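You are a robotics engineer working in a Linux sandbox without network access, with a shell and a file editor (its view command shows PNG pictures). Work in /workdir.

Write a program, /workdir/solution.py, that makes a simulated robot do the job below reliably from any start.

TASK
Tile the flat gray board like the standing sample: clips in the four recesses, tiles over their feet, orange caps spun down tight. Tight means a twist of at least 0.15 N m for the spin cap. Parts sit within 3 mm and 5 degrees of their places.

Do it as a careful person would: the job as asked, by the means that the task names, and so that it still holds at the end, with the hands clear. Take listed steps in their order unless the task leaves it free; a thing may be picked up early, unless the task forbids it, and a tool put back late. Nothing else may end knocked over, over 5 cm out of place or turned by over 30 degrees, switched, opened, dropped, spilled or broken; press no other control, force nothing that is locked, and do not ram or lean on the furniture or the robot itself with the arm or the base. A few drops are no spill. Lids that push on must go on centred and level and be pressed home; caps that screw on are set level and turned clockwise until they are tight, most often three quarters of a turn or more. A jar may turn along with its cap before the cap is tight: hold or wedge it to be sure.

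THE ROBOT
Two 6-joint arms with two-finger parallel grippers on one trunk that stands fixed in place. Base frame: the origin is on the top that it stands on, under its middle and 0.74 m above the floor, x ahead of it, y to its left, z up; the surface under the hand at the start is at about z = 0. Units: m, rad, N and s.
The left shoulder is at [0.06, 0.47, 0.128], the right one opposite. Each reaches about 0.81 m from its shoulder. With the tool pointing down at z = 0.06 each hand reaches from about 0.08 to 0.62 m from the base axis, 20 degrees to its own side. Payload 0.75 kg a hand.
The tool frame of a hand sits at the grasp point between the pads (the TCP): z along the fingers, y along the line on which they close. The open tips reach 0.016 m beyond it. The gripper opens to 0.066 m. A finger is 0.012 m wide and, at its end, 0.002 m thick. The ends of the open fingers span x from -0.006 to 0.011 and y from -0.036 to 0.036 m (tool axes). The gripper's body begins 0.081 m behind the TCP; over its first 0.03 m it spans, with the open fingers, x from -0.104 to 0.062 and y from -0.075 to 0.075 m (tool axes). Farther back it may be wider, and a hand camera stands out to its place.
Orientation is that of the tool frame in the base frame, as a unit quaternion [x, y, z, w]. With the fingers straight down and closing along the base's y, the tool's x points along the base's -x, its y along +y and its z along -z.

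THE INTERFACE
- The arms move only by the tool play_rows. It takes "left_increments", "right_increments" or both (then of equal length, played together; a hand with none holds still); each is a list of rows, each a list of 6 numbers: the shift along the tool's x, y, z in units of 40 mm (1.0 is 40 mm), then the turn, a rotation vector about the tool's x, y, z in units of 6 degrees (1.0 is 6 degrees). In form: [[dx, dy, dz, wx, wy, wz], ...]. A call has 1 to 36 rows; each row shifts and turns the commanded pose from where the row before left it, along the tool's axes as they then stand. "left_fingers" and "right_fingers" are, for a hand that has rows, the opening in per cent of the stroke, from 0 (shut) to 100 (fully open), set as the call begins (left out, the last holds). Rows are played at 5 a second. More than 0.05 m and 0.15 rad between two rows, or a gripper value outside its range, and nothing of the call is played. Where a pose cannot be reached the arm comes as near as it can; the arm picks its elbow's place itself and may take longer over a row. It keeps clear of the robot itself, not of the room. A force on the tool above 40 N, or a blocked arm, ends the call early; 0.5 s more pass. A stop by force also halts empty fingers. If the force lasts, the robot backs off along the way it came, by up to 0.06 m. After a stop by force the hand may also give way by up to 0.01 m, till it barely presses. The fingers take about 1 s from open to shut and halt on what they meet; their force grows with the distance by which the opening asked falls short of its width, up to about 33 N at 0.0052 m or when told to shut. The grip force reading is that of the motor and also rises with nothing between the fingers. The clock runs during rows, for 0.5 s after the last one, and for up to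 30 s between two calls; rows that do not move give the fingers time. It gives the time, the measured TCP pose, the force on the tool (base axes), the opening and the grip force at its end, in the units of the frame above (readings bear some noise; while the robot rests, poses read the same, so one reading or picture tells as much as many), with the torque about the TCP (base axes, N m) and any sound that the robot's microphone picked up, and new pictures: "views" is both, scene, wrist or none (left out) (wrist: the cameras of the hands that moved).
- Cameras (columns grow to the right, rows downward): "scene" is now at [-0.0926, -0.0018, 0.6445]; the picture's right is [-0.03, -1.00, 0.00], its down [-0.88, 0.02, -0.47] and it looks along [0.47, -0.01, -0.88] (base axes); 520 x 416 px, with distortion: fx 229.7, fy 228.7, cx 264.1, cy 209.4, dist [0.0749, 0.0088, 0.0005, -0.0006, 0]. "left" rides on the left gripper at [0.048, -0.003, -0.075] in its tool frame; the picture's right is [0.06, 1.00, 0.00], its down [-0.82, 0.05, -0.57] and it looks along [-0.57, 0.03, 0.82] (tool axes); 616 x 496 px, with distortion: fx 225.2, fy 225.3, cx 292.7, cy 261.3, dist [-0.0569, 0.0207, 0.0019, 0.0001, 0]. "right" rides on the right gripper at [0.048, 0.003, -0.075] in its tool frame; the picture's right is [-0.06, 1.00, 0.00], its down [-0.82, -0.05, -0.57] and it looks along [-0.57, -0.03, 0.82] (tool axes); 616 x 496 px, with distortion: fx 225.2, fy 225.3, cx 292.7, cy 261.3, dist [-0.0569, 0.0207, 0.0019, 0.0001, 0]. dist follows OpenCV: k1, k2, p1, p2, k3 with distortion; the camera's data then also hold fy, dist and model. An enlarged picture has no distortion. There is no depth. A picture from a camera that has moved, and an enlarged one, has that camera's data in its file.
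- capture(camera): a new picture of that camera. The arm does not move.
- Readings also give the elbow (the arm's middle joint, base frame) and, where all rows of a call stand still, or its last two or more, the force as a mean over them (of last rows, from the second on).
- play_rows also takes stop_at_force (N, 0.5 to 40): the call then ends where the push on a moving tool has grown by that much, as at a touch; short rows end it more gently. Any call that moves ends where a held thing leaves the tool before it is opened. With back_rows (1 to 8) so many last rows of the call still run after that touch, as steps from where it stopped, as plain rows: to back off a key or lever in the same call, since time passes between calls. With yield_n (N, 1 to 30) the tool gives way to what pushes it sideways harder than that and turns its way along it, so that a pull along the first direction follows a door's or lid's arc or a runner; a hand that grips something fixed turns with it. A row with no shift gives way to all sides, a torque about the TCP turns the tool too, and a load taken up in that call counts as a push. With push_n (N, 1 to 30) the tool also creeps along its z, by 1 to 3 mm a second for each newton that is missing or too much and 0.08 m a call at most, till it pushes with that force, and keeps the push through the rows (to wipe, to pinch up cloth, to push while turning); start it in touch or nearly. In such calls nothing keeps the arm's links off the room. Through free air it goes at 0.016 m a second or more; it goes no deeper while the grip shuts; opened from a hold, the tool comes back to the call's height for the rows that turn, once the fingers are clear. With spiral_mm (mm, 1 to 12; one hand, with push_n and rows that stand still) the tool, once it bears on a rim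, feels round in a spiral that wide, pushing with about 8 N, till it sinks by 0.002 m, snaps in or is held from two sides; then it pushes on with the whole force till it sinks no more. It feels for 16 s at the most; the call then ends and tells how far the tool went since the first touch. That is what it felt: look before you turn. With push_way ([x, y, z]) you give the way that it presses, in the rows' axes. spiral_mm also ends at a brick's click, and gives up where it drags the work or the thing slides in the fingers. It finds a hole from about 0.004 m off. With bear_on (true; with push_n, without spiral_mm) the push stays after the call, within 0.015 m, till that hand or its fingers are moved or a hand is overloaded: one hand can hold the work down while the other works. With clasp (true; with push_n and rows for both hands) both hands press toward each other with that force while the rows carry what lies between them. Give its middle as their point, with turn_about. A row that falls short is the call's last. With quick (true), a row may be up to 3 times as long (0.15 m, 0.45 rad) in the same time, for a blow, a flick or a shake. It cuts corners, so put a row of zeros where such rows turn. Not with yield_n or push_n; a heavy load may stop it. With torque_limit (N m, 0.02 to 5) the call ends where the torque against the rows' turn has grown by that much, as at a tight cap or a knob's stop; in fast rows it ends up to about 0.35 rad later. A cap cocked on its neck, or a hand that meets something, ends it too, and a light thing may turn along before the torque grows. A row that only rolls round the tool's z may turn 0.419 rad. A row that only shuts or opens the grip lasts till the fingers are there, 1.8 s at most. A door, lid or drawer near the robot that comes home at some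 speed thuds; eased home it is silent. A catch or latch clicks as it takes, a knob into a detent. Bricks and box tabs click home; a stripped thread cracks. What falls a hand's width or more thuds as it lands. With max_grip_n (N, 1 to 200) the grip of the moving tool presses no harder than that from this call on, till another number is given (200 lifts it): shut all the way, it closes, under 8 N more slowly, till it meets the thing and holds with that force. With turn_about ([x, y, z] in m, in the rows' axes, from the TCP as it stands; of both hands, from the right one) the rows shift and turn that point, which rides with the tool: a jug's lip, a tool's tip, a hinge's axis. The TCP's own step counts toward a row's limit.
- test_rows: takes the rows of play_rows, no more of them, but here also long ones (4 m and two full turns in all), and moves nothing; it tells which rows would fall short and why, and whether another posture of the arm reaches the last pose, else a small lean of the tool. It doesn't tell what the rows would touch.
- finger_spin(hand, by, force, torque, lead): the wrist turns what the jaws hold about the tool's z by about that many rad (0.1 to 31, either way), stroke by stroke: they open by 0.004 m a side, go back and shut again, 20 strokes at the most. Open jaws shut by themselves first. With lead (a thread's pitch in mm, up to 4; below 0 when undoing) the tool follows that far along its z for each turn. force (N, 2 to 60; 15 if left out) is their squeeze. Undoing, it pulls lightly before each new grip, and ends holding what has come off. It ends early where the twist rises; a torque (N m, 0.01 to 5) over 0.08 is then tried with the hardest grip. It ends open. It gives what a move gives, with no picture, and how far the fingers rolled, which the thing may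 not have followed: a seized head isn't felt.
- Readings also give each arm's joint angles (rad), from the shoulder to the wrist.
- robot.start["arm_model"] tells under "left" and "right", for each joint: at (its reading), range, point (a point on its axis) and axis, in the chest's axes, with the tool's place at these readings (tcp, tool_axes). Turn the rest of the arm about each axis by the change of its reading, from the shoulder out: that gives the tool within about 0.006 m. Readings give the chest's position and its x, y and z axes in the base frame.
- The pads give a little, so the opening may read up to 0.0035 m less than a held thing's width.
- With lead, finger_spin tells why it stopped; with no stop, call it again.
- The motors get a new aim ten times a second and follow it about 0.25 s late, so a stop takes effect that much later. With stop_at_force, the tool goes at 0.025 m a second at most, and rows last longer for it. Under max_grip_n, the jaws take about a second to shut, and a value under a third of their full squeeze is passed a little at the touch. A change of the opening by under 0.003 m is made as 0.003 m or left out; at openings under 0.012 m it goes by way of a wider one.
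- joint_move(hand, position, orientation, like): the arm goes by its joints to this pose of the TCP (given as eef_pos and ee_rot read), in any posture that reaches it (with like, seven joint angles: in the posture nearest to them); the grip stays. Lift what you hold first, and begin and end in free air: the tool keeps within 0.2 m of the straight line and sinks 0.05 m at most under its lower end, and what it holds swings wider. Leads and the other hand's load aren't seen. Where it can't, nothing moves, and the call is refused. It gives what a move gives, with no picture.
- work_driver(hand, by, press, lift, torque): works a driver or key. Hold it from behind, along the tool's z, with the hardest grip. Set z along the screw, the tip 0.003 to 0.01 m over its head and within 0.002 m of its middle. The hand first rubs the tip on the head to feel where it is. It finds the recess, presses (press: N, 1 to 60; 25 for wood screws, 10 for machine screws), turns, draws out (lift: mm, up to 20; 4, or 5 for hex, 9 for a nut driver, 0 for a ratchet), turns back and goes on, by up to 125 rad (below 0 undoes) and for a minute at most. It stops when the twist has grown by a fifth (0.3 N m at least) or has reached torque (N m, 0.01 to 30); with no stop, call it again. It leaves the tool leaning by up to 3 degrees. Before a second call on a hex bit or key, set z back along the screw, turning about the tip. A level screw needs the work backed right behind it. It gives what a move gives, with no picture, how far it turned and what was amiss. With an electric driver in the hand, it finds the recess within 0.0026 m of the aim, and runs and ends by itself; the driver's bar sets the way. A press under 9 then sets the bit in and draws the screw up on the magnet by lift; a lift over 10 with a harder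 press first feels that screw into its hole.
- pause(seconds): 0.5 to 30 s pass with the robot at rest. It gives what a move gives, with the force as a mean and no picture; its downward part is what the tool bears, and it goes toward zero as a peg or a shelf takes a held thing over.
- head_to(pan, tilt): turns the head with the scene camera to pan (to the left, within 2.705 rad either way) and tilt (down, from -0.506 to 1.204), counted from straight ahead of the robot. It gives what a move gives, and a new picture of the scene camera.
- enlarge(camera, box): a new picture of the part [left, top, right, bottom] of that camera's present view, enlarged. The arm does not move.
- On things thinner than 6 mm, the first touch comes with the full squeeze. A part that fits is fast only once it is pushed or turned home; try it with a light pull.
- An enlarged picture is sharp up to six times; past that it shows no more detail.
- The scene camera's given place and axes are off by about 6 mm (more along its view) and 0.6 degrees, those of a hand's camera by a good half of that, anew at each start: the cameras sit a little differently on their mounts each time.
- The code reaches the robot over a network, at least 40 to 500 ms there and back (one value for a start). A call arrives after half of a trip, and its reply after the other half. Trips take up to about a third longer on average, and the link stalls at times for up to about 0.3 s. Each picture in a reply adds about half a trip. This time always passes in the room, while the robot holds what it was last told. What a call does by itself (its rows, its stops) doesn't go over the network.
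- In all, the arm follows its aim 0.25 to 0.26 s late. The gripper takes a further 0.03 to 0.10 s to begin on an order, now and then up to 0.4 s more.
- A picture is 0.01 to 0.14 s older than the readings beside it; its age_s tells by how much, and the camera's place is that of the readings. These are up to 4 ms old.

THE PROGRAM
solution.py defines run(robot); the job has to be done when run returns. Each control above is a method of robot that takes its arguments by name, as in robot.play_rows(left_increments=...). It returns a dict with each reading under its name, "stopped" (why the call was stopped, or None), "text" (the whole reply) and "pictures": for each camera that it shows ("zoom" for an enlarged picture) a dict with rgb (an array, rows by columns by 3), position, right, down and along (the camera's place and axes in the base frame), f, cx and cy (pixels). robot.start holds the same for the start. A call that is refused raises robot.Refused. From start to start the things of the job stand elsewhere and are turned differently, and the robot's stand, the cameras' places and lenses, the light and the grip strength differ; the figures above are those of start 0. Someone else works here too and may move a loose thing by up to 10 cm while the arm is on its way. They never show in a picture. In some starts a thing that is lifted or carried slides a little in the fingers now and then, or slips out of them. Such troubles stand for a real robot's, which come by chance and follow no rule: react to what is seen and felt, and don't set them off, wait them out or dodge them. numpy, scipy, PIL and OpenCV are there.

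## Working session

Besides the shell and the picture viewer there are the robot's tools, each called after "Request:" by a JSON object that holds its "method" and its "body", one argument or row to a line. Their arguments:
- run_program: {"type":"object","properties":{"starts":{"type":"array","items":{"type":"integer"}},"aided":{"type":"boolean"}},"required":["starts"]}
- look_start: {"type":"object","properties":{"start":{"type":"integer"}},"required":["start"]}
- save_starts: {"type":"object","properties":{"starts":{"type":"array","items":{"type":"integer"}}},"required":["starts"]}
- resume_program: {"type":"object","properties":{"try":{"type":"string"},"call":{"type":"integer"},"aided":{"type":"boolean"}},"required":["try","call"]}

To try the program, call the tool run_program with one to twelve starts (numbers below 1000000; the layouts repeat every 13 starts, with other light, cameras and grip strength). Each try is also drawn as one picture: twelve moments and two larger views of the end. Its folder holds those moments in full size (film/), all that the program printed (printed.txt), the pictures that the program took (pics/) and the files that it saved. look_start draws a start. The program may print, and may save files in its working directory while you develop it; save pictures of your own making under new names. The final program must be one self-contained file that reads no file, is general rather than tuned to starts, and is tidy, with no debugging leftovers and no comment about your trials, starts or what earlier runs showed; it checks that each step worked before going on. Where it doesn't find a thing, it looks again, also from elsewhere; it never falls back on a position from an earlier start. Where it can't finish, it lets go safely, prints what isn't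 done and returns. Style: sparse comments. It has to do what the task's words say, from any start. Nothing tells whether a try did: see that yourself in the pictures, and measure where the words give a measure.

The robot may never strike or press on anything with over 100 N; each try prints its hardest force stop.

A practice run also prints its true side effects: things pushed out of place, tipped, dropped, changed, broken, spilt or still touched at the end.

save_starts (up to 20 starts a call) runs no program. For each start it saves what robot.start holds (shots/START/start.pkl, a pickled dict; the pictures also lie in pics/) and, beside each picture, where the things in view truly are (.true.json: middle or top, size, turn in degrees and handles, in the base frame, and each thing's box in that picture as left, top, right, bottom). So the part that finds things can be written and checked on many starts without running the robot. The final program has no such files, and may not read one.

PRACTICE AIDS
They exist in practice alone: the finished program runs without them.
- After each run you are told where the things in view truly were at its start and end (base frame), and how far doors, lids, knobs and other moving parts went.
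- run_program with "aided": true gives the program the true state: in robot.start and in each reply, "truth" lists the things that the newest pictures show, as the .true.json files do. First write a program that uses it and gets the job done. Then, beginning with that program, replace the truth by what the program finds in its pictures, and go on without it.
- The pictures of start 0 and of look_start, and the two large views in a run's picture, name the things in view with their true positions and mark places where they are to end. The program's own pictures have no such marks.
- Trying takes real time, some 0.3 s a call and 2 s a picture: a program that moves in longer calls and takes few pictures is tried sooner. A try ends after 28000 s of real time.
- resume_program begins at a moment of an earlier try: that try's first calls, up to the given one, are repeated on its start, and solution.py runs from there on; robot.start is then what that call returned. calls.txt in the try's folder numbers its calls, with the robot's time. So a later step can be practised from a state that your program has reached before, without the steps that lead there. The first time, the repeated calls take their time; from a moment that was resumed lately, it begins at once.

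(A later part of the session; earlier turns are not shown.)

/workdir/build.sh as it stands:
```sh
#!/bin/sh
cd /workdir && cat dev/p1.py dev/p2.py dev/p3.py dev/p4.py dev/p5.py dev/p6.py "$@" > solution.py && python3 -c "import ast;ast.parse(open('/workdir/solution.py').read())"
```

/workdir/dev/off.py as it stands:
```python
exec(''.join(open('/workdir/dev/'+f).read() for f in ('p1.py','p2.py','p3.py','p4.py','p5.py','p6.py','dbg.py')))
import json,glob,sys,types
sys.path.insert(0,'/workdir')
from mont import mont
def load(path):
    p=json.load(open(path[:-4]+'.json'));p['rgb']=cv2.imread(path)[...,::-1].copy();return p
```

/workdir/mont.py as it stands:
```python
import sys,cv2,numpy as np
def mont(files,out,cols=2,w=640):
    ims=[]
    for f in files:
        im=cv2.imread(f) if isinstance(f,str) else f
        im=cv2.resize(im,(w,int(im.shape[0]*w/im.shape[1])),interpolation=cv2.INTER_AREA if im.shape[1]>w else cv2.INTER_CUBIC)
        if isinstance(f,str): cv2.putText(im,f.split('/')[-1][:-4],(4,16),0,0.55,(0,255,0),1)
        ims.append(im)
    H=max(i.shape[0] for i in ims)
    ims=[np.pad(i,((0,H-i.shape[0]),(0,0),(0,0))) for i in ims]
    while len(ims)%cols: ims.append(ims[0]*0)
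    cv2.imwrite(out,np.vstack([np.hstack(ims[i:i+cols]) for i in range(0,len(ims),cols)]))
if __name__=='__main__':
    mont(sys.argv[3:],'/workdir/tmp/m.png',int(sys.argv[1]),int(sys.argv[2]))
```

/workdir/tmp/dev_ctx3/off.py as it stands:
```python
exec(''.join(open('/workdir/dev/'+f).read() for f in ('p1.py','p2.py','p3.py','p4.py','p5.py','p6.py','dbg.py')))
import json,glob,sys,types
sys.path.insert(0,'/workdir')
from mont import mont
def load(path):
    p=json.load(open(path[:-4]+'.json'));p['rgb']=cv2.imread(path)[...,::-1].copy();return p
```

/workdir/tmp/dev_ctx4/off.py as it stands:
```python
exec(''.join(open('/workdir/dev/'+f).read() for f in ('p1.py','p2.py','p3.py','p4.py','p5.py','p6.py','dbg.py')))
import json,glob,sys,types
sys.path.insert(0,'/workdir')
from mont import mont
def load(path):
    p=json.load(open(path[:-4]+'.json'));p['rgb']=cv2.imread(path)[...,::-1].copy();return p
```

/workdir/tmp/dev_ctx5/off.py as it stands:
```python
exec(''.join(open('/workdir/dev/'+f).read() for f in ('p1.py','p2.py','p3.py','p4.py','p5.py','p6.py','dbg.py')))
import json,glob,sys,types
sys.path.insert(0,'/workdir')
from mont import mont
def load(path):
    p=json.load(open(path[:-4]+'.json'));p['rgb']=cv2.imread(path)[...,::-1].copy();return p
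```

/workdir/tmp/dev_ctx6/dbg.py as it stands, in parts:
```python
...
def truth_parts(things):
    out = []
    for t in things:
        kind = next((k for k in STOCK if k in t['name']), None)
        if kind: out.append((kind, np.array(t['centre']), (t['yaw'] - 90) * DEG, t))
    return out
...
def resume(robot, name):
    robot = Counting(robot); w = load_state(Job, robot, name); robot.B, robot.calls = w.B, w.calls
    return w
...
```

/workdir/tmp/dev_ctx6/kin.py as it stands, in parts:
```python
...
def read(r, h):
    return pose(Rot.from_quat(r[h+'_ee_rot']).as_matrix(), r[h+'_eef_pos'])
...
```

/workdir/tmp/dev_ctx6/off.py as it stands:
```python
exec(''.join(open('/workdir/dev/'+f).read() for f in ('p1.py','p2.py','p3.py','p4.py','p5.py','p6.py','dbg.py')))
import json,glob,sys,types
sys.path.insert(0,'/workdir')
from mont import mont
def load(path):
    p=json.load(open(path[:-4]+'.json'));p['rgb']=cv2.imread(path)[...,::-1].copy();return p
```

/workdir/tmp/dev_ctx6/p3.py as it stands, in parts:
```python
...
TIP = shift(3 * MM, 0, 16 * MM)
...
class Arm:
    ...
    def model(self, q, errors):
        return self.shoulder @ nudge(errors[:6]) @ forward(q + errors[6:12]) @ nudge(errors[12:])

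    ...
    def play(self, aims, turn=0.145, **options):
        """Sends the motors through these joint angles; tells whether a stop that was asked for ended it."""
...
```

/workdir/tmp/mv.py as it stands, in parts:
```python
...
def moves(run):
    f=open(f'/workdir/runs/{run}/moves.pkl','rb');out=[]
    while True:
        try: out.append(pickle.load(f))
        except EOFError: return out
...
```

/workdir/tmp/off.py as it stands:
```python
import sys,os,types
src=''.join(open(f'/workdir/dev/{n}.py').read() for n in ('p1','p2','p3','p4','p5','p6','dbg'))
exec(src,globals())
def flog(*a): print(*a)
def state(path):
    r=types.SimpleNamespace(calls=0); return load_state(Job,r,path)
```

```bash
cd /workdir && grep -nE "STEP|TROUBLE|ALL|twist|creep|DISPL|EASE|TRUTH (white|red|yellow|clip)" runs/036_start139/log.txt | sed 's/  */ /g; s/\[ /[/g' | cut -c1-140 | head -75
```

```text
34: STEP 0 seat_clip clip 0.031 0.07
44: TRUTH clip [30. 71. 35.] yaw 0 tilt 0 [0.013, 0.056] {} est [30.17 71.18 13.98] 0.1
46: STEP 0 seat_clip clip -0.031 0.07
56: TRUTH clip [-30. 70. 35.] yaw 0 tilt 0 [0.013, 0.056] {} est [-29.72 69.58 13.32] 0.0
58: STEP 0 seat_clip clip 0.031 -0.07
71: TRUTH clip [31. -70. 35.] yaw 0 tilt 0 [0.013, 0.056] {} est [30.44 -70.06 13.26] 0.2
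73: STEP 0 seat_clip clip -0.031 -0.07
83: TRUTH clip [-32. -71. 35.] yaw 0 tilt 0 [0.013, 0.056] {} est [-31.87 -70.75 13.12] 0.1
89: STEP 1 lay_half red 0 0.061
101: TRUTH red [-1. 61. 30.] yaw 0 tilt 0 [0.024, 0.035] {} est [-0.53 62.51 25.41] -0.3
106: TRUTH red [1. 60. 21.] yaw 0 tilt 0 [0.016, 0.026] {} est [1.11 60.11 16. ] 0.5
111: TRUTH red [1. 62. 21.] yaw 0 tilt 0 [0.016, 0.026] {} est [1.49 61.61 16. ] -0.1
113: STEP 1 lay_half yellow 0 -0.061
125: TRUTH yellow [-1. -59. 32.] yaw 0 tilt 1 [0.026, 0.038] {} est [-1.09 -61.26 26.96] 0.1
130: TRUTH yellow [-1. -59. 21.] yaw -1 tilt 0 [0.016, 0.026] {} est [-0.66 -59.32 16. ] -0.4
135: TRUTH yellow [-1. -62. 21.] yaw 0 tilt 0 [0.016, 0.026] {} est [-0.55 -61.6 16. ] 0.3
143: STEP 2 lay_long white 0.062 0
151: TROUBLE stopped in row 1 (left hand): the held thing left the tool; the commanded pose is now the measured one
158: TRUTH white [79. -1. 21.] yaw 0 tilt 0 [0.016, 0.026] {} est [78.3 0.35 16.51] -0.5
165: STEP 2 lay_long white 0.062 0
181: STEP 2 lay_long white 0.062 0
191: TRUTH white [74. -1. 29.] yaw 0 tilt 1 [0.023, 0.036] {} est [75.19 -0.94 25.54] 0.3
193: TROUBLE stopped in row 1 (right hand): the held thing left the tool; the commanded pose is now the measured one
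200: TRUTH white [72. 0. 21.] yaw 0 tilt 0 [0.016, 0.026] {} est [71.61 0.51 16.43] 0.2
208: STEP 2 lay_long white 0.062 0
224: STEP 2 lay_long white 0.062 0
228: TROUBLE a white part is no longer in its place
235: TRUTH white [-210. 87. 5.] yaw 0 tilt 0 [0.0, 0.01] {} est [-209.61 87.77 -0.71] 0.2
242: STEP 2 lay_long white 0.062 0
252: TRUTH white [74. 1. 32.] yaw 0 tilt 1 [0.025, 0.04] {} est [73.78 1.13 26.39] 0.2
257: TRUTH white [75. -1. 21.] yaw 0 tilt 0 [0.016, 0.026] {} est [74.75 -0.78 16. ] 0.1
258: creep [74.73 -0.78] yaw 0.1 share 1.00 n 106
263: creep [60.34 0.78] yaw -0.4 share 1.00 n 118
265: STEP 2 lay_long white -0.062 0
275: TRUTH white [-74. -1. 30.] yaw 0 tilt 1 [0.024, 0.036] {} est [-74.3 -0.78 25.19] 0.2
280: TRUTH white [-74. 1. 21.] yaw 0 tilt 0 [0.016, 0.026] {} est [-74.19 0.87 16. ] -0.1
285: TRUTH white [-74. 1. 21.] yaw 0 tilt 0 [0.016, 0.026] {} est [-74.12 0.56 16. ] 0.4
286: creep [-74.17 0.63] yaw 0.4 share 1.00 n 100
291: creep [-60.94 0.45] yaw 0.1 share 1.00 n 100
301: STEP 3 cap_clip cap 0.031 0.07
309: TRUTH clip [31. 71. 35.] yaw 0 tilt 0 [0.013, 0.056] {} est [30.33 71.27 13. ] 1.1
343: ALL r(0,61)0 y(0,-62)0 w(-61,0)0 w(62,0)-1 c(31,70)-2 c(-31,70)0 c(-31,-71)0 c(30,-70)0
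344: creep [62.2 -0.46] yaw -1.1 share 1.00 n 118
351: twist [0.0, -0.13, 0.18, 0.32, 0.3]
354: ALL r(0,62)0 y(-1,-62)0 w(-61,0)0 w(62,0)-2 c(30,71)-3 c(-31,70)0 c(-31,-71)0 c(30,-70)0
355: creep [-60.95 0.46] yaw 0.1 share 1.00 n 100
356: creep [61.88 -0.25] yaw -1.6 share 1.00 n 118
358: STEP 3 cap_clip cap -0.031 -0.07
366: TRUTH clip [-31. -71. 35.] yaw 0 tilt 0 [0.013, 0.056] {} est [-30.79 -70.54 13.06] -0.6
403: ALL r(0,61)0 y(0,-61)-1 w(-61,0)0 w(62,0)-1 c(30,70)-2 c(-31,70)0 c(-30,-70)-1 c(30,-70)-1
404: creep [-61.53 0.33] yaw -0.3 share 1.00 n 96
411: twist [0.0, -0.24, 0.21, 0.25, 0.28, 0.33, 0.25, 0.3, 0.35]
414: ALL r(0,61)0 y(0,-61)-1 w(-61,0)0 w(62,0)-1 c(30,70)-2 c(-30,70)0 c(-31,-69)-1 c(31,-70)-1
415: creep [-60.76 0.43] yaw -0.1 share 1.00 n 96
416: creep [62.31 -0.2 ] yaw -1.3 share 1.00 n 118
418: STEP 3 cap_clip cap 0.031 -0.07
426: TRUTH clip [31. -70. 35.] yaw -1 tilt 0 [0.013, 0.056] {} est [29.6 -69.62 13.05] -0.9
469: ALL r(0,61)1 y(0,-61)-1 w(-61,0)0 w(63,0)-1 c(30,70)-2 c(-30,70)0 c(-31,-69)-1 c(31,-69)0
476: twist [0.0, -0.21, 0.23, 0.32, 0.32]
479: ALL r(0,61)0 y(0,-61)-1 w(-61,0)0 w(63,0)-1 c(31,70)-2 c(-30,70)0 c(-31,-69)-1 c(30,-70)-3
480: creep [-61.18 0.12] yaw -0.1 share 1.00 n 96
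481: creep [63.01 -0.24] yaw -1.1 share 1.00 n 118
483: STEP 3 cap_clip cap -0.031 0.07
491: TRUTH clip [-30. 70. 35.] yaw 0 tilt 0 [0.013, 0.056] {} est [-30.38 70.82 13.02] -0.3
525: ALL r(4,61)1 y(1,-61)0 w(-61,-1)1 w(65,0)-2 c(34,70)-2 c(-30,70)0 c(-30,-70)0 c(31,-70)-3
532: twist [0.0, -0.07, 0.13, 0.16, 0.17, 0.21, 0.23, 0.25, 0.26, 0.3, 0.29]
535: ALL r(4,61)1 y(0,-61)-1 w(-61,0)0 w(66,0)-2 c(34,70)-2 c(-32,71)-2 c(-31,-69)-1 c(31,-70)-3
536: creep [-60.77 0.15] yaw 0.5 share 1.00 n 92
537:#157 creep [68.35 0.38] yaw -2.3 share 0.80 n 94
538: EASE OFF
546: ALL r(4,61)2 y(1,-61)0 w(-61,0)1 w(65,0)-2 c(33,71)2 c(-32,71)-1 c(-30,-69)-1 c(31,-70)-3
554: ALL r(4,61)1 y(1,-61)0 w(-61,0)1 w(66,0)-2 c(33,71)2 c(-32,71)-1 c(-30,-69)0 c(32,-70)2
555:#162 creep [67.16 -0.19] yaw -2.7 share 0.80 n 94
563:#163 creep [64.98 0.15] yaw -2.2 share 0.80 n 94
569:#164 creep [64.48 -0.64] yaw -2.3 share 0.80 n 94
```

```bash
cd /workdir && sed -n '483,535p' runs/036_start139/log.txt | grep -v sight | sed 's/  */ /g; s/\[ /[/g' | cut -c1-170; python3 tmp/strokes.py 036
```

```text
 STEP 3 cap_clip cap -0.031 0.07
 fetch cap [35.68 -192.21 0. ] right direct [-29.72 69.58 38. ] lean 7 y -3 cost 2.3
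 grasp r c781 t 1407.2 [34.18 -195.32 12.99] [0.1 -0.75 0.08 0.03 0.23 0.11] F [-0.1 1.1 1.2] w 50.2 
#147 stem [0.66 -1.25 0.02 0. 0. -0.31] 0.6136363636363636 27
 TRUTH clip [-30. 70. 35.] yaw 0 tilt 0 [0.013, 0.056] {} est [-30.38 70.82 13.02] -0.3
 aligned r c791 t 1423.0 [-30.03 71.11 62.43] [0.36 0.28 1.43 0.04 0.27 0.04] F [-3.1 -6.3 -1.2] w 25.8 
 sunk r c793 t 1425.3 [-31.39 69.95 47.28] [-1.01 -0.88 -1.72 -0.36 0.19 0.06] F [-2.1 -5.2 -1.6] w 25.8 
 aligned r c794 t 1426.3 [-30.66 71.12 47.63] [-0.28 0.3 2.63 -0.2 -0.12 -0.12] F [-1.7 -3.2 0. ] w 25.8 
 sunk r c795 t 1427.6 [-31.22 70.02 37.89] [-0.84 -0.81 -1.11 -0.36 0.04 -0.1 ] F [1.8 4.3 0.3] w 25.2 
 TRUTH cap [-31. 70. 51.] yaw 24 tilt 0 [0.038, 0.064] {} est [-31.2 69.93 38.49] 29.9
 ready l c803 t 1449.7 [-30.29 70.72 53.43] [0.09 -0.11 1.95 -0.16 0.31 0.13] F [0.7 -1.4 0.7] w 40.3 
 turned l c805 t 1459.2 [-31.02 70.32 50.28] F [1.8 -1.9 6.8] w 26.7 
 2.4009970663167803 [0.07, 0.0, 0.03]
 TRUTH cap [-31. 70. 49.] yaw -71 tilt 0 [0.036, 0.062] {} est [-30.38 69.57 36.18] 29.9
 ready l c810 t 1466.4 [-30.41 70.7 49.3 ] [-0.03 -0.13 0.13 -0.23 -0.16 0.35] F [-1.3 2.6 0.1] w 39.7 
 turned l c812 t 1475.7 [-30.08 69.98 47.51] F [-0.5 2.2 0.5] w 25.5 
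 2.3901236181221344 [0.07, 0.11, 0.04]
 TRUTH cap [-30. 69. 46.] yaw 13 tilt 0 [0.033, 0.059] {} est [-29.98 68.94 33.96] 29.9
 ready l c816 t 1481.8 [-30.14 70.4 47.68] [0.24 -0.42 0.71 -0.36 -0.54 0.34] F [-1.6 1.2 0.1] w 39.4 
 turned l c818 t 1491.1 [-30.38 69.53 45.63] F [-0.9 0.8 2.9] w 25.2 
 2.3799124884026197 [0.17, 0.16, 0.01]
 TRUTH cap [-30. 69. 44.] yaw -81 tilt 0 [0.031, 0.057] {} est [-29.7 68.76 31.76] 29.9
 ready l c822 t 1497.7 [-30.02 71.04 44.89] [0.36 0.22 0.13 -0.45 -0.61 0.33] F [-0.3 0.2 -1. ] w 40.3 
 turned l c824 t 1507.0 [-30.61 69.58 42.42] F [-1.5 1.2 7.6] w 25.2 
 2.3842819581021577 [0.27, 0.09, 0.02]
 TRUTH cap [-30. 69. 42.] yaw 10 tilt 0 [0.029, 0.055] {} est [-29.83 68.9 29.66] 29.9
 ready l c828 t 1513.2 [-30.58 70.62 41.86] [-0.2 -0.2 -0.8 -0.43 -0.46 -0.25] F [0.4 0.3 -0.1] w 40.3 
 turned l c830 t 1522.9 [-30.39 69.47 40.42] F [-1.5 1.1 4.5] w 25.2 
 2.3781485615422193 [0.23, -0.06, 0.02]
 TRUTH cap [-31. 70. 40.] yaw -79 tilt 1 [0.027, 0.054] {} est [-29.97 69.04 27.99] 29.9
 TRUTH cap [-31. 70. 40.] yaw -79 tilt 1 [0.027, 0.054] {} est [-30.16 69.16 27.88] 29.9
 ALL r(4,61)1 y(1,-61)0 w(-61,-1)1 w(65,0)-2 c(34,70)-2 c(-30,70)0 c(-30,-70)0 c(31,-70)-3
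 TRUTH cap [-31. 70. 40.] yaw -79 tilt 1 [0.027, 0.054] {} est [-30.65 69.37 28.04] 29.9
 ready l c841 t 1536.8 [-29.79 70.51 42.72] [0.59 -0.32 1.68 -0.02 0.13 -0.23] F [0.3 -0.3 -0.1] w 40.3 
 !! c843 play_rows stopped in row 11 (left hand): the torque grew by the amount asked; the commanded pose is now the measured one []
 turned l c843 t 1542.2 [-30.26 70.7 42.63] F [0.9 -0.8 -0.1] w 25.2 stopped in row 11 (left hand): the torque grew by the amount asked; the commanded pose is now the mea
 -1.0302504097753458 [0.26, 0.02, -0.07]
 twist [0.0, -0.07, 0.13, 0.16, 0.17, 0.21, 0.23, 0.25, 0.26, 0.3, 0.29]
 TRUTH cap [-32. 71. 40.] yaw 15 tilt 1 [0.027, 0.054] {} est [-31.97 70.54 28.22] 29.9
 ALL r(4,61)1 y(0,-61)-1 w(-61,0)0 w(66,0)-2 c(34,70)-2 c(-32,71)-2 c(-31,-69)-1 c(31,-70)-3
gap>4 191 descent pct [-2.6 -1.9  2.   2.5  3.1  4.8] F0 [-1.8 -0.8  0.1  1.1  2.7] F1 [-1.   1.3  4.3  8.2 10.9] corr F0,descent 0.28
   low: [(4.1, -2.6, -0.4, 1.4), (5.5, -2.5, 0.6, 0.1), (5.2, -2.2, 0.3, 3.5), (5.3, -2.1, -0.8, 4.3), (5.2, -1.9, 0.0, 2.3), (5.5, -1.7, -1.8, 5.7), (9.9, 0.9, -0.5, 3.7), (9.4, 1.4, -0.6, 2.2)]
2.5<gap<4 47 descent pct [-2.5 -1.8  0.   2.4  2.8  3. ] F0 [-1.1 -0.6  0.3  0.8  1.6] F1 [-0.8  1.6  4.7  8.4 11.3] corr F0,descent -0.13
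   low: [(2.9, -2.5, 0.7, -0.8), (2.6, -1.7, 0.6, 3.0), (2.6, -1.2, 0.6, 6.3), (2.7, -0.8, -0.3, 0.7), (2.6, -0.0, -0.1, 9.0), (2.6, 0.1, 1.6, 0.9), (2.7, 1.4, -0.1, 4.5), (2.9, 1.9, -1.0, 1.1)]
gap<2.5 free 9 descent pct [-0.7 -0.7 -0.7  0.1  2.4  2.4] F0 [-0.9 -0.5  0.7  0.9  1.5] F1 [0.  0.4 3.3 7.2 8.1] corr F0,descent -0.23
   low: [(2.5, -0.7, 0.6, 8.1), (0.0, -0.6, 0.8, 0.0), (0.8, -0.2, 1.5, 5.5), (0.5, -0.2, 0.7, 3.3), (2.4, 0.1, -0.4, 4.8), (1.9, 1.4, -0.9, 0.5), (2.4, 2.4, 0.8, 2.2), (2.4, 2.4, 0.7, 1.5)]
stopped 53 descent pct [-0.3 -0.2  0.1  0.7  2.   2.8] F0 [-2.  -0.2  0.6  1.5  1.9] F1 [-4.9 -2.3 -0.1  1.4  5.4] corr F0,descent 0.40
   low: [(0.8, -0.3, -0.5, -0.6), (2.1, -0.2, 0.1, 0.2), (2.7, -0.2, -0.3, 0.9), (2.8, -0.0, 0.0, 3.8), (2.2, 0.1, 0.4, 1.6), (1.0, 0.1, -0.1, -0.1), (0.9, 0.1, 0.5, 0.3), (1.4, 0.2, 0.0, -0.5)]
```

```bash
cd /workdir && ls runs/036_start139/pics | wc -l; ls runs/036_start139/pics | sed -n '400,410p'; sed -n 776,800p runs/036_start139/calls.txt | tr '\n' ';'; sed -n '483,526p' runs/036_start139/log.txt | grep "^#" | cut -c1-120 | sed 's/  */ /g'
```

```text
664
383_zoom.png
396_zoom.json
396_zoom.png
399_zoom.json
399_zoom.png
405_zoom.json
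405_zoom.png
407_zoom.json
407_zoom.png
410_zoom.json
410_zoom.png
776 1402.1 s play_rows;777 1402.5 s enlarge;778 1404.4 s play_rows;779 1404.7 s enlarge;780 1406.2 s play_rows;781 1407.2 s play_rows;782 1408.8 s play_rows;783 1410.7 s play_rows;784 1411.1 s enlarge;785 1416.6 s play_rows;786 1417.6 s play_rows;787 1418.0 s enlarge;788 1418.6 s enlarge;789 1420.8 s play_rows;790 1421.9 s play_rows;791 1423.0 s play_rows;792 1424.2 s play_rows;793 1425.3 s play_rows;794 1426.3 s play_rows;795 1427.6 s play_rows;796 1430.0 s play_rows;797 1431.5 s play_rows;798 1439.0 s play_rows;799 1444.8 s play_rows;800 1446.5 s play_rows;#143 sight cap False [-0.87 -0.1 1.15 0.5 -0.29 2.85] share 1.00 n 61 colour 0.87 seen 1.00
#144 sight cap False [ 0.89 0.38 0.7 0.16 -0.2 -0.01] share 1.00 n 59 colour 0.86 seen 1.00
#145 sight cap True [ 0.41 0.09 -1.23 -0.03 0.04 -0. ] share 0.94 n 46 colour 0.82 seen 0.84
#146 sight cap True [ 0.02 0.09 -0. 0.2 -0.01 0. ] share 0.98 n 48 colour 0.83 seen 0.84
#147 stem [ 0.66 -1.25 0.02 0. 0. -0.31] 0.6136363636363636 27
#148 sight cap False [ 0.03 0.08 0.6 -0.69 0.76 -0. ] share 1.00 n 60 colour 0.87 seen 1.00
#149 sight cap False [-0.51 0.74 -2.31 -0.02 0.23 -0. ] share 1.00 n 60 colour 0.87 seen 1.00
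#150 sight cap False [-0.01 0.76 -2.21 -0.15 -0.07 0. ] share 1.00 n 60 colour 0.87 seen 1.00
#151 sight cap False [-0.13 0.32 -2.2 -0.01 -0.03 0. ] share 1.00 n 60 colour 0.87 seen 1.00
#152 sight cap False [ 0.07 -0.16 -2.11 0.04 0.15 -0. ] share 1.00 n 36 colour 0.80 seen 0.41
#153 sight cap False [ 0.08 -0.17 -1.66 0.55 1.11 0. ] share 1.00 n 36 colour 0.78 seen 0.39
#154 sight cap False [ 0.11 -0.2 -0.11 -0.12 -0.08 -0. ] share 1.00 n 28 colour 0.82 seen 0.34
#155 sight cap False [ 0.31 -0.42 0.17 -0.03 -0.29 0. ] share 1.00 n 31 colour 0.81 seen 0.33
```

```bash
cd /workdir && ls runs/036_start139/pics | grep -E "^(7[6-9]|8[0-3])[0-9]_" | grep png | tr '\n' ' '; cat runs/036_start139/pics/$(ls runs/036_start139/pics | grep -E "^80[0-9]_" | grep json | head -1) | head -c 600; python3 mont.py 4 400 runs/036_start139/v14[7-9].jpg runs/036_start139/v15[0-4].jpg
```

```text
773_zoom.png 781_zoom.png 790_zoom.png 796_zoom.png 803_zoom.png 811_zoom.png 813_zoom.png 814_scene.png 817_zoom.png 828_zoom.png 829_scene.png 831_zoom.png 832_zoom.png 834_zoom.png 836_zoom.png {"position": [0.4028, -0.0713, 0.1323], "right": [0.1187, -0.9928, 0.0143], "down": [-0.8032, -0.0876, 0.5893], "along": [-0.5837, -0.0815, -0.8078], "f": 498.1, "cx": 348.2, "cy": 312.2, "age_s": 0.033}
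```

View /workdir/tmp/m.png

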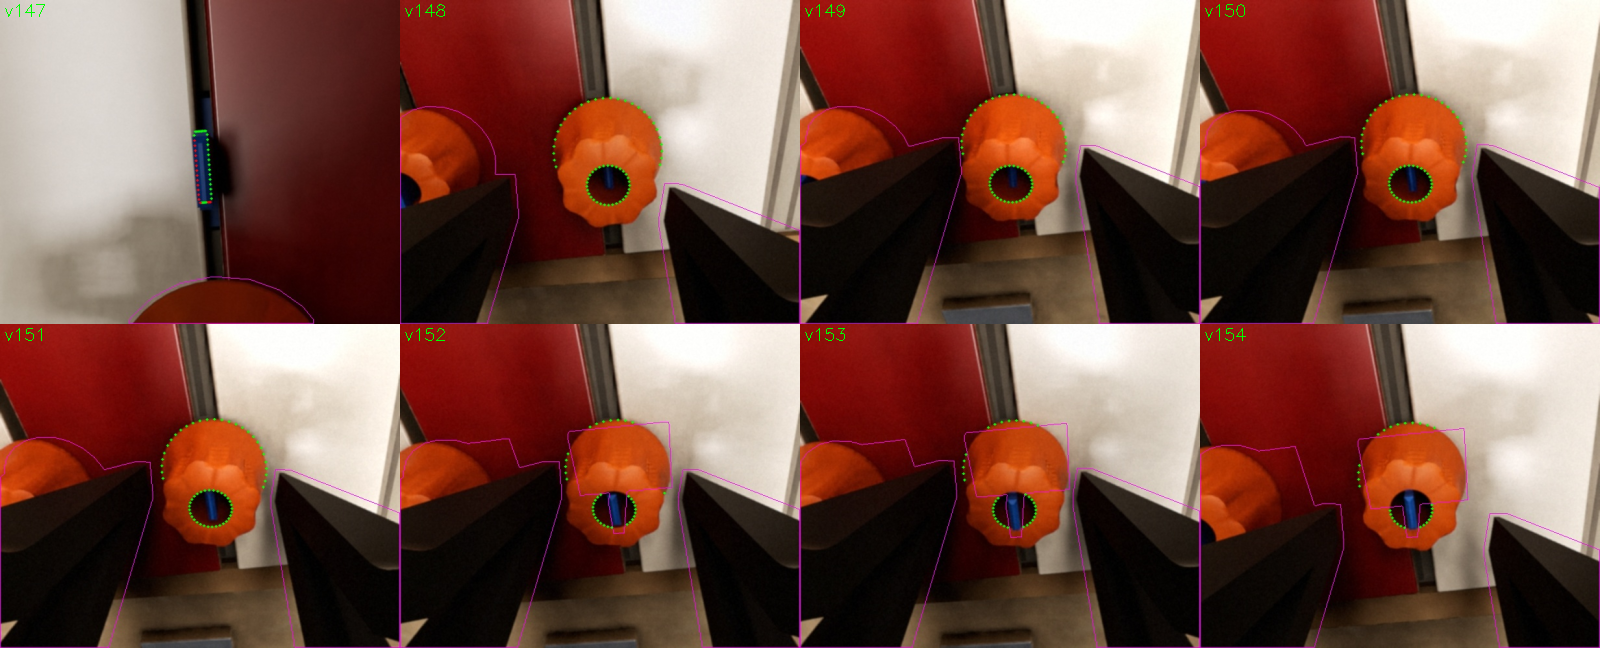

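```bash
cd /workdir && ls runs/036_start139/pics | grep png | awk -F_ '$1>=700 && $1<=830' | tr '\n' ' '; grep -n "enlarge\|capture" runs/036_start139/calls.txt | awk -F'[: ]' '$2>=755 && $2<=840 {printf "%s:%s ", $2, $5}'; cat > tmp/o2.py <<'EOF'
exec(open('/workdir/tmp/off.py').read())
import glob
st=sorted((int(f.split('state')[1][:-4]) for f in glob.glob('/workdir/runs/036_start139/state*.pkl')))
print(st)
w=state('/workdir/runs/036_start139/state%d.pkl'%max(s for s in st if s<780))
M=[]
with open('/workdir/runs/036_start139/moves.pkl','rb') as h:
    while True:
        try: M.append(pickle.load(h))
        except EOFError: break
for m in M:
    if 760<=m['call']<=805:
        a=w.arms[m['hand']=='right']
        print(m['call'],m['hand'][0],len(m['aims']),(a.model(m['q'],a.errors)@TIP)[:3,3]*1000,'aim',(a.model(m['aim'],a.errors)@TIP)[:3,3]*1000,m['F'],m['opening'])
EOF
python3 tmp/o2.py | sed 's/  */ /g'
```

```text
700_zoom.png 701_scene.png 703_zoom.png 706_zoom.png 724_zoom.png 725_scene.png 727_zoom.png 728_zoom.png 730_zoom.png 732_zoom.png 737_zoom.png 740_zoom.png 741_zoom.png 748_zoom.png 754_zoom.png 758_zoom.png 773_zoom.png 781_zoom.png 790_zoom.png 796_zoom.png 803_zoom.png 811_zoom.png 813_zoom.png 814_scene.png 817_zoom.png 828_zoom.png 829_scene.png 756:enlarge 757:capture 760:enlarge 771:enlarge 772:capture 774:enlarge 775:enlarge 777:enlarge 779:enlarge 784:enlarge 787:enlarge 788:enlarge 801:enlarge 808:enlarge 815:enlarge 821:enlarge 827:enlarge 833:enlarge 835:enlarge 836:capture 839:enlarge [0, 67, 90, 117, 135, 190, 239, 254, 256, 290, 312, 314, 358, 364, 366, 438, 485, 571, 673, 775, 932, 981, 983, 1083, 1118, 1120, 1197, 1199, 1262, 1264, 1329, 1331, 1389]
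761 r 5 [ 31.65 -67.24 40.95] aim [ 34.51 -66.46 49. ] [1.4, 0.6, 1.0] 0.04
762 r 1 [ 32.04 -68.46 39.92] aim [ 35.24 -68.01 51.19] [0.8, 0.2, 1.6] 0.04
763 r 2 [ 32.14 -68.68 39.71] aim [ 35.24 -68.01 51.19] [0.7, -0.1, 1.0] 0
764 r 35 [ 30.69 -72.04 39.4 ] aim [ 30.69 -72.04 39.4 ] [-1.6, -2.2, -3.4] 0
765 r 2 [ 30.65 -72.17 39.39] aim [ 30.5 -72.05 39.4 ] [0.6, 1.1, 2.3] 0
766 r 2 [ 30.61 -72.07 39.39] aim [ 30.44 -72.06 39.4 ] [0.8, 0.4, 0.8] 0
767 r 2 [ 30.6 -72.07 39.39] aim [ 30.44 -72.06 39.4 ] [1.0, 0.1, -0.7] 0
768 r 2 [ 30.21 -71.87 39.38] aim [ 30.44 -72.06 39.4 ] [-0.1, -1.0, 0.5] 0.04
770 r 3 [ 27.41 -75.25 57.07] aim [ 30.39 -70.79 79.53] [0.1, 0.2, -2.5] 0.04
773 r 25 [ -18.52 -507.3 206.07] aim [ -18.82 -509.12 211.2 ] [3.0, 0.1, 0.8] 0.04
776 r 19 [ 31.6 -197.77 82.52] aim [ 36.42 -193.99 89.52] [-3.1, -2.3, -0.4] 0.05
778 r 4 [ 34.72 -194.04 38.95] aim [ 36.16 -192.81 40.38] [1.1, 0.7, 1.5] 0.05
780 r 2 [ 35.61 -195.7 15.3 ] aim [ 36.31 -194.27 15.83] [0.2, 0.6, 1.2] 0.05
781 r 1 [ 34.18 -195.32 12.99] aim [ 35.78 -192.85 17.2 ] [-0.1, 1.1, 1.2] 0.05
782 r 2 [ 33.51 -195.11 11.99] aim [ 35.78 -192.85 17.2 ] [1.7, 0.5, 6.3] 0
783 r 5 [ 33.03 -195. 79.98] aim [ 37.17 -191.38 95.64] [-0.3, 0.1, -1.5] 0
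785 r 22 [-29.62 41.97 83.1 ] aim [-28.18 44.54 91.44] [-2.3, -6.7, -0.7] 0
786 r 1 [-29.39 41.99 80. ] aim [-27.68 42.34 84.45] [0.2, 0.3, 1.0] 0
789 r 5 [-29.35 73.49 72.46] aim [-30.01 77.4 83.04] [-3.1, -7.7, -1.3] 0
790 r 1 [-29.46 75.51 73.57] aim [-30.25 79.43 87.23] [2.0, 2.4, 1.2] 0
791 r 1 [-29.76 75.19 73.86] aim [-30.79 78.29 86.27] [-3.1, -6.3, -1.2] 0
792 r 2 [-30.32 75.24 62.24] aim [-31.02 78.03 78.99] [3.2, 5.3, 1.3] 0
793 r 1 [-31.14 74.11 58.68] aim [-31.25 77.56 70.83] [-2.1, -5.2, -1.6] 0
794 r 1 [-30.45 75.25 59.05] aim [-30.19 79. 72.67] [-1.7, -3.2, 0.0] 0
795 r 2 [-30.99 74.18 49.29] aim [-29.34 77.53 68.97] [1.8, 4.3, 0.3] 0
796 r 2 [-31.2 74.2 49.3] aim [-29.34 77.53 68.97] [1.0, 1.9, 0.1] 0.05
797 r 3 [-31.14 74.93 83.16] aim [-29.76 76.64 95.95] [-2.3, -5.7, -1.7] 0.05
798 r 33 [ -18.41 -506.47 206.44] aim [ -18.22 -508.72 210.33] [2.8, -0.7, 1.8] 0.05
799 l 25 [-26.92 70.06 72.83] aim [-28.87 65.05 82.37] [-2.1, 2.5, -0.4] 0.04
800 l 4 [-26.49 69.44 73.96] aim [-28.85 65.04 82.37] [-2.3, 2.9, -1.0] 0.04
802 l 3 [-29.11 68.26 54.06] aim [-34.13 65.57 56.88] [0.1, 0.3, 1.6] 0.04
803 l 1 [-30.73 67.75 53.45] aim [-35.52 64.96 62.03] [0.7, -1.4, 0.7] 0.04
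804 l 2 [-30.87 68.06 52.62] aim [-35.52 64.96 62.03] [0.9, -1.5, 1.7] 0
805 l 35 [-28.1 69.63 50.26] aim [-31.83 67.38 57.65] [1.8, -1.9, 6.8] 0
```

```bash
cd /workdir && P=runs/036_start139/pics; n=$(grep -n "fetch cap.*\[-[23][0-9.]* *\(69\|7[01]\)" runs/036_start137/log.txt | head -1 | cut -d: -f1); v=$(sed -n "$n,\$p" runs/036_start137/log.txt | grep -m1 " stem " | cut -d' ' -f1 | tr -d '#'); echo $v; python3 mont.py 3 530 $P/754_zoom.png $P/758_zoom.png $P/773_zoom.png $P/811_zoom.png runs/036_start137/v$v.jpg runs/036_start137/v$((v+1)).jpg
```

```text
108
```

View /workdir/tmp/m.png

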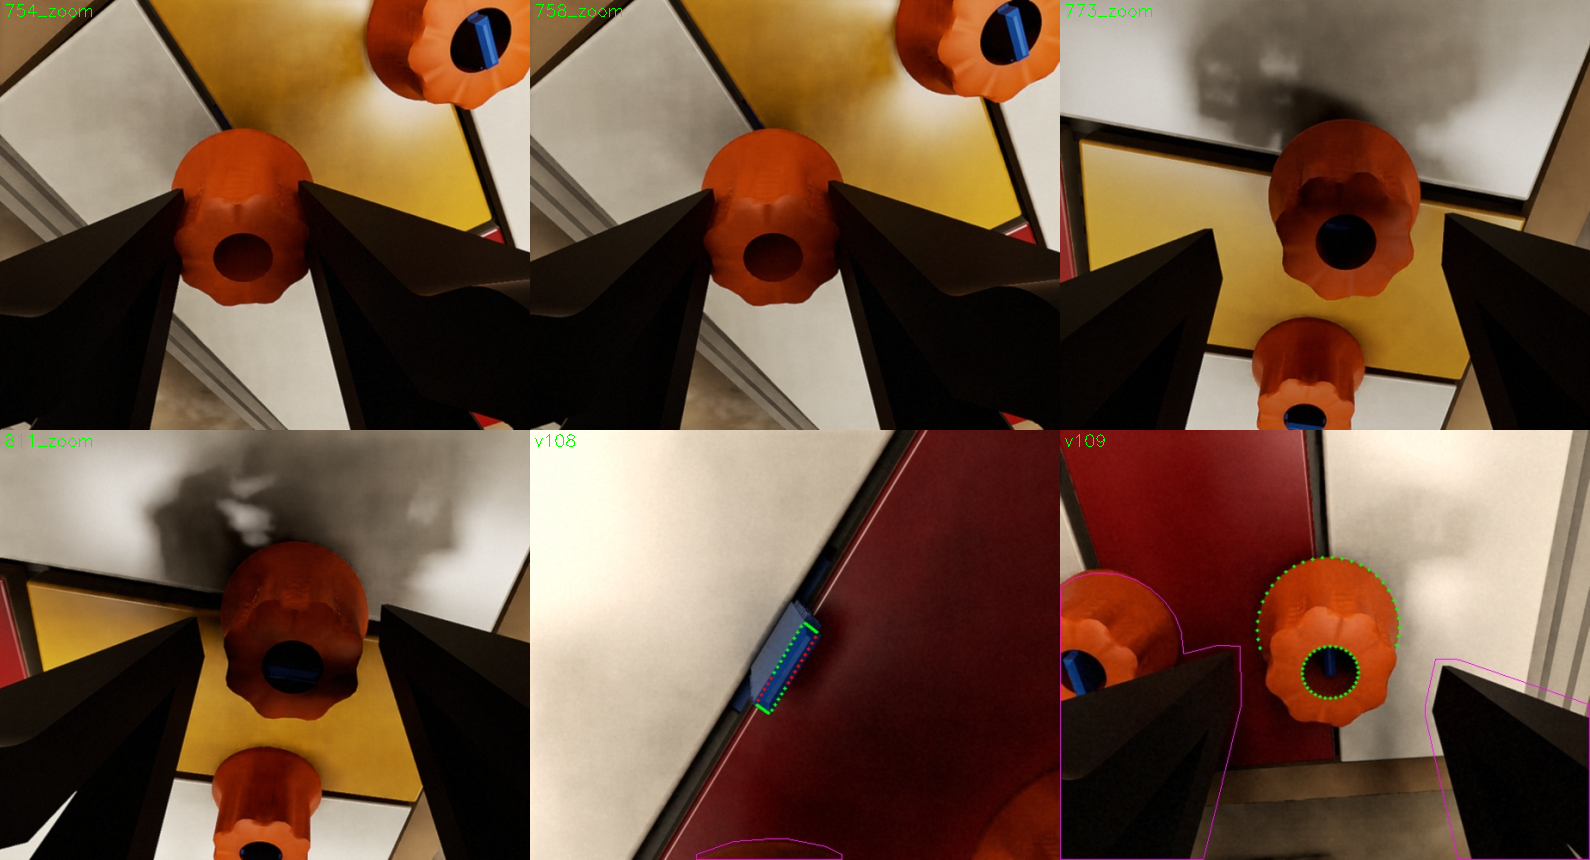

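```bash
cd /workdir && P=runs/036_start139/pics; ls $P | grep scene.png | sort -n | tr '\n' ' '; echo; grep capture runs/036_start139/calls.txt | cut -d' ' -f1 | tr '\n' ' '; echo; ls $P | grep png | sort -n | awk -F_ '$1>=828 && $1<=900' | tr '\n' ' '
```

```text
000_scene.png 004_scene.png 605_scene.png 621_scene.png 701_scene.png 725_scene.png 814_scene.png 829_scene.png 894_scene.png 915_scene.png 930_scene.png 945_scene.png 1017_scene.png 1040_scene.png 1079_scene.png 1098_scene.png 1159_scene.png 1178_scene.png 1231_scene.png 1257_scene.png 1300_scene.png 1322_scene.png 1370_scene.png 1389_scene.png 1429_scene.png 1449_scene.png 1453_scene.png 
552 568 646 670 757 772 836 857 872 887 958 981 1020 1039 1099 1118 1171 1197 1240 1262 1310 1329 1369 1389 1393 
828_zoom.png 829_scene.png 831_zoom.png 832_zoom.png 834_zoom.png 836_zoom.png 841_zoom.png 844_zoom.png 845_zoom.png 858_zoom.png 866_zoom.png 873_zoom.png 879_zoom.png 885_zoom.png 891_zoom.png 893_zoom.png 894_scene.png 897_zoom.png 
```

```bash
cd /workdir && P=runs/036_start139/pics; python3 mont.py 3 530 $P/828_zoom.png $P/832_zoom.png $P/844_zoom.png $P/845_zoom.png $P/858_zoom.png $P/893_zoom.png
```

```text
(no output)
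```

View /workdir/tmp/m.png

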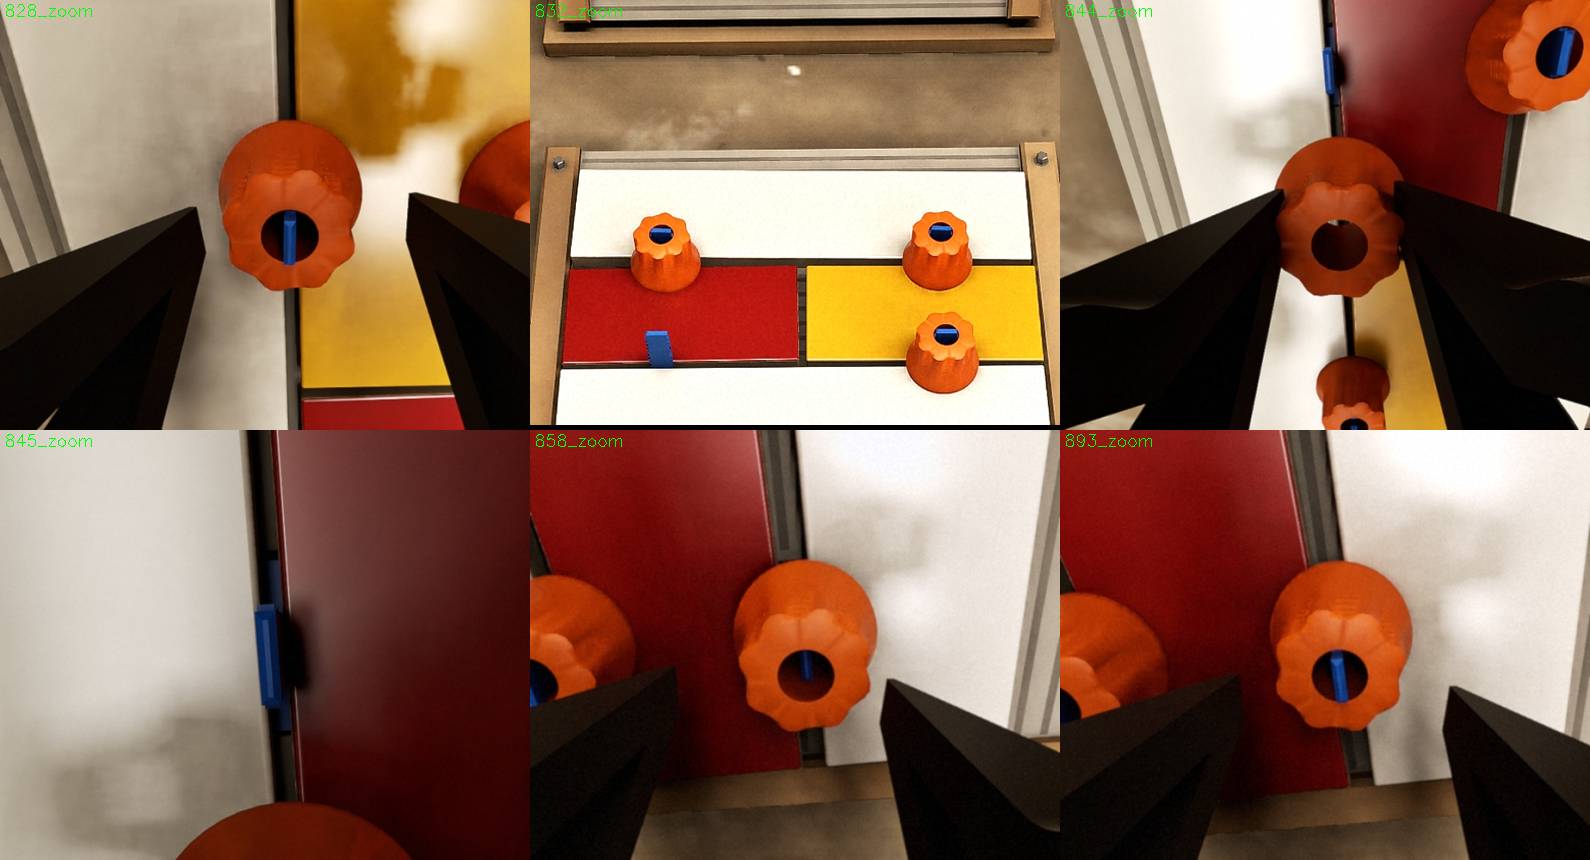

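```bash
cd /workdir && cat > dev/x16.py <<'EOF'


def run(robot):
    w = resume(robot, '/workdir/runs/036_start139/state775.pkl')
    M = []
    with open('/workdir/runs/036_start139/moves.pkl', 'rb') as h:
        while True:
            try: M.append(pickle.load(h))
            except EOFError: break
    for m in M:
        if 789 <= m['call'] <= 804:
            a = w.arms[m['hand'] == 'right']
            a.aim, a.q, a.sag = m['before']; a.opening = m['opening']
            parts = np.array_split(m['aims'], 4) if m['call'] in (798, 799) else [m['aims']]
            for aims in parts:
                a.play(list(aims))
                seen = {}
                for cam in ('scene', a.hand):
                    for k, c, y, t in truth_parts(w.robot.capture(camera=cam)['truth']):
                        c = (c - w.robot.B) * 1000
                        if abs(c[0]) < 100 and 20 < c[1] < 100 or k == 'white': seen['%s(%d,%d,%d)' % (k, *c.round())] = 1
                print(m['call'], a.hand[0], (a.tool @ TIP)[:3, 3].round(3) * 1000, a.force, *sorted(seen))
EOF
./build.sh dev/dbg.py dev/x16.py
```

```text
(no output)
```

Request:
{"method": "resume_program", "body": {
  "try": "036_start139",
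  "call": 788,
  "aided": true
}}

```text
start 139: the program ran to its end; ended at 1477 s after 63 calls; force stops 0; side effects: tl cap1 is still touched; picture: runs/037_start139/film.png
truly, at the start (base frame, m): red half tile middle [0.285, -0.409, 0.005], turned 178.0 degrees; yellow half tile middle [0.195, -0.218, 0.005], turned -21.0 degrees; white long tile middle [0.129, 0.287, 0.005], turned 13.0 degrees; white long tile middle [0.443, 0.362, 0.005], turned -69.0 degrees; leveling clip middle [0.183, -0.085, 0.022], turned -45.0 degrees; leveling clip middle [0.427, -0.554, 0.022], turned 167.0 degrees; leveling clip middle [0.523, -0.419, 0.022], turned 124.0 degrees; leveling clip middle [0.451, -0.334, 0.022], turned -116.0 degrees; spin cap middle [0.454, 0.071, 0.013], turned -120.0 degrees; spin cap middle [0.356, -0.192, 0.013], turned 72.0 degrees; spin cap middle [0.451, -0.185, 0.013], turned 147.0 degrees; spin cap middle [0.453, -0.272, 0.013], turned 71.0 degrees; green half tile middle [0.255, -0.315, 0.005], turned 0.0 degrees; grey long tile middle [0.325, 0.31, 0.005], turned -90.0 degrees
truly, at the end (base frame, m): red half tile middle [0.32, 0.061, 0.021], turned 90.0 degrees; yellow half tile middle [0.32, -0.061, 0.021], turned 89.0 degrees; white long tile middle [0.259, 0.0, 0.021], turned -90.0 degrees; white long tile middle [0.383, 0.0, 0.021], turned -91.0 degrees; leveling clip middle [0.351, 0.07, 0.035], turned -92.0 degrees; leveling clip middle [0.288, 0.07, 0.035], turned -90.0 degrees; spin cap middle [0.351, 0.07, 0.039], turned -6.0 degrees; spin cap middle [0.288, 0.071, 0.051], turned -75.0 degrees; spin cap middle [0.35, -0.07, 0.039], turned 162.0 degrees; spin cap middle [0.289, -0.069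, 0.039], turned 71.0 degrees; grey long tile middle [0.325, 0.31, 0.005], turned -90.0 degrees; green half tile middle [0.255, -0.315, 0.005], turned 0.0 degrees
31,70,39) clip(-30,70,35) clip(31,70,35) red(0,61,21) white(-61,0,21) white(63,0,21)
793 r [-32.  75.  58.] [2.1 3.5 0.9] cap(-32,71,58) cap(31,70,39) clip(-31,70,35) clip(31,70,35) red(0,61,21) white(-61,0,21) white(63,0,21)
794 r [-31.  76.  59.] [-0.2 -2.2 -0.4] cap(-31,71,60) cap(31,70,39) clip(-31,70,35) clip(31,70,35) red(0,61,21) white(-61,0,21) white(63,0,21)
795 r [-31.  75.  50.] [2.9 7.5 4.1] cap(-31,70,51) cap(31,70,39) clip(-31,70,35) clip(31,70,35) red(0,61,21) white(-61,0,21) white(63,0,21)
796 r [-31.  75.  50.] [0.7 1.8 0.4] cap(-31,70,51) cap(31,70,39) clip(-31,70,35) clip(31,70,35) red(0,61,21) white(-61,0,21) white(63,0,21)
797 r [-31.  76.  86.] [-2.5 -6.8 -1.4] cap(-31,70,51) cap(31,70,39) clip(-31,70,35) clip(31,70,35) red(0,61,21) white(-61,0,21) white(63,0,21)
798 r [  68. -111.  114.] [4.5 4.7 0.4] cap(-31,70,51) cap(31,70,39) clip(-31,70,35) clip(31,70,35) red(0,61,21) white(-61,0,21) white(63,0,21)
798 r [  88. -280.  149.] [3.7 1.6 0.3] cap(-31,70,51) cap(31,70,39) clip(-31,70,35) clip(31,70,35) red(0,61,21) white(-61,0,21) white(63,0,21)
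798 r [  51. -422.  179.] [ 4.5  0.3 -0.1] cap(-31,70,51) cap(31,70,39) clip(-31,70,35) clip(31,70,35) red(0,61,21) white(-61,0,21) white(63,0,21)
798 r [ -16. -507.  207.] [ 2.9 -0.4  0.8] cap(-31,70,51) cap(31,70,39) clip(-31,70,35) clip(31,70,35) red(0,61,21) white(-61,0,21) white(63,0,21)
799 l [ 49. 407. 170.] [-2.5  0.6 -1. ] cap(-31,70,51) cap(31,70,39) clip(-31,70,35) clip(31,70,35) red(0,61,21) white(-61,0,21) white(63,0,21)
799 l [ 65. 295. 136.] [-2.8  1.2 -1. ] cap(-31,70,51) cap(31,70,39) clip(-31,70,35) red(0,61,21) white(-61,0,21) white(63,0,21)
799 l [ 35. 170. 103.] [-2.   2.2 -0.7] cap(-31,70,51) cap(31,70,39) clip(-31,70,35) red(0,61,21) white(-61,0,21) white(63,0,21)
799 l [-28.  71.  76.] [-2.1  3.3 -0.8] cap(-31,70,51) cap(31,70,39) clip(-31,70,35) clip(31,70,35) red(0,61,21) white(-61,0,21) white(63,0,21)
800 l [-27.  69.  76.] [-0.9  2.2  0.4] cap(-31,70,51) cap(31,70,39) clip(-31,70,35) clip(31,70,35) red(0,61,21) white(-61,0,21) white(63,0,21)
802 l [-30.  68.  54.] [ 0.9 -0.2  1.4] cap(-31,70,51) cap(31,70,39) clip(-31,70,35) clip(31,70,35) red(0,61,21) white(-61,0,21) white(63,0,21)
803 l [-32.  68.  54.] [ 1.5 -1.8  0.3] cap(-31,70,51) cap(31,70,39) clip(-31,70,35) clip(31,70,35) red(0,61,21) white(-61,0,21) white(63,0,21)
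804 l [-32.  68.  53.] [ 0.9 -0.1  0.3] cap(-32,71,51) cap(31,70,39) clip(-32,70,35) clip(31,70,35) red(0,61,21) white(-61,0,21) white(63,0,21)
```

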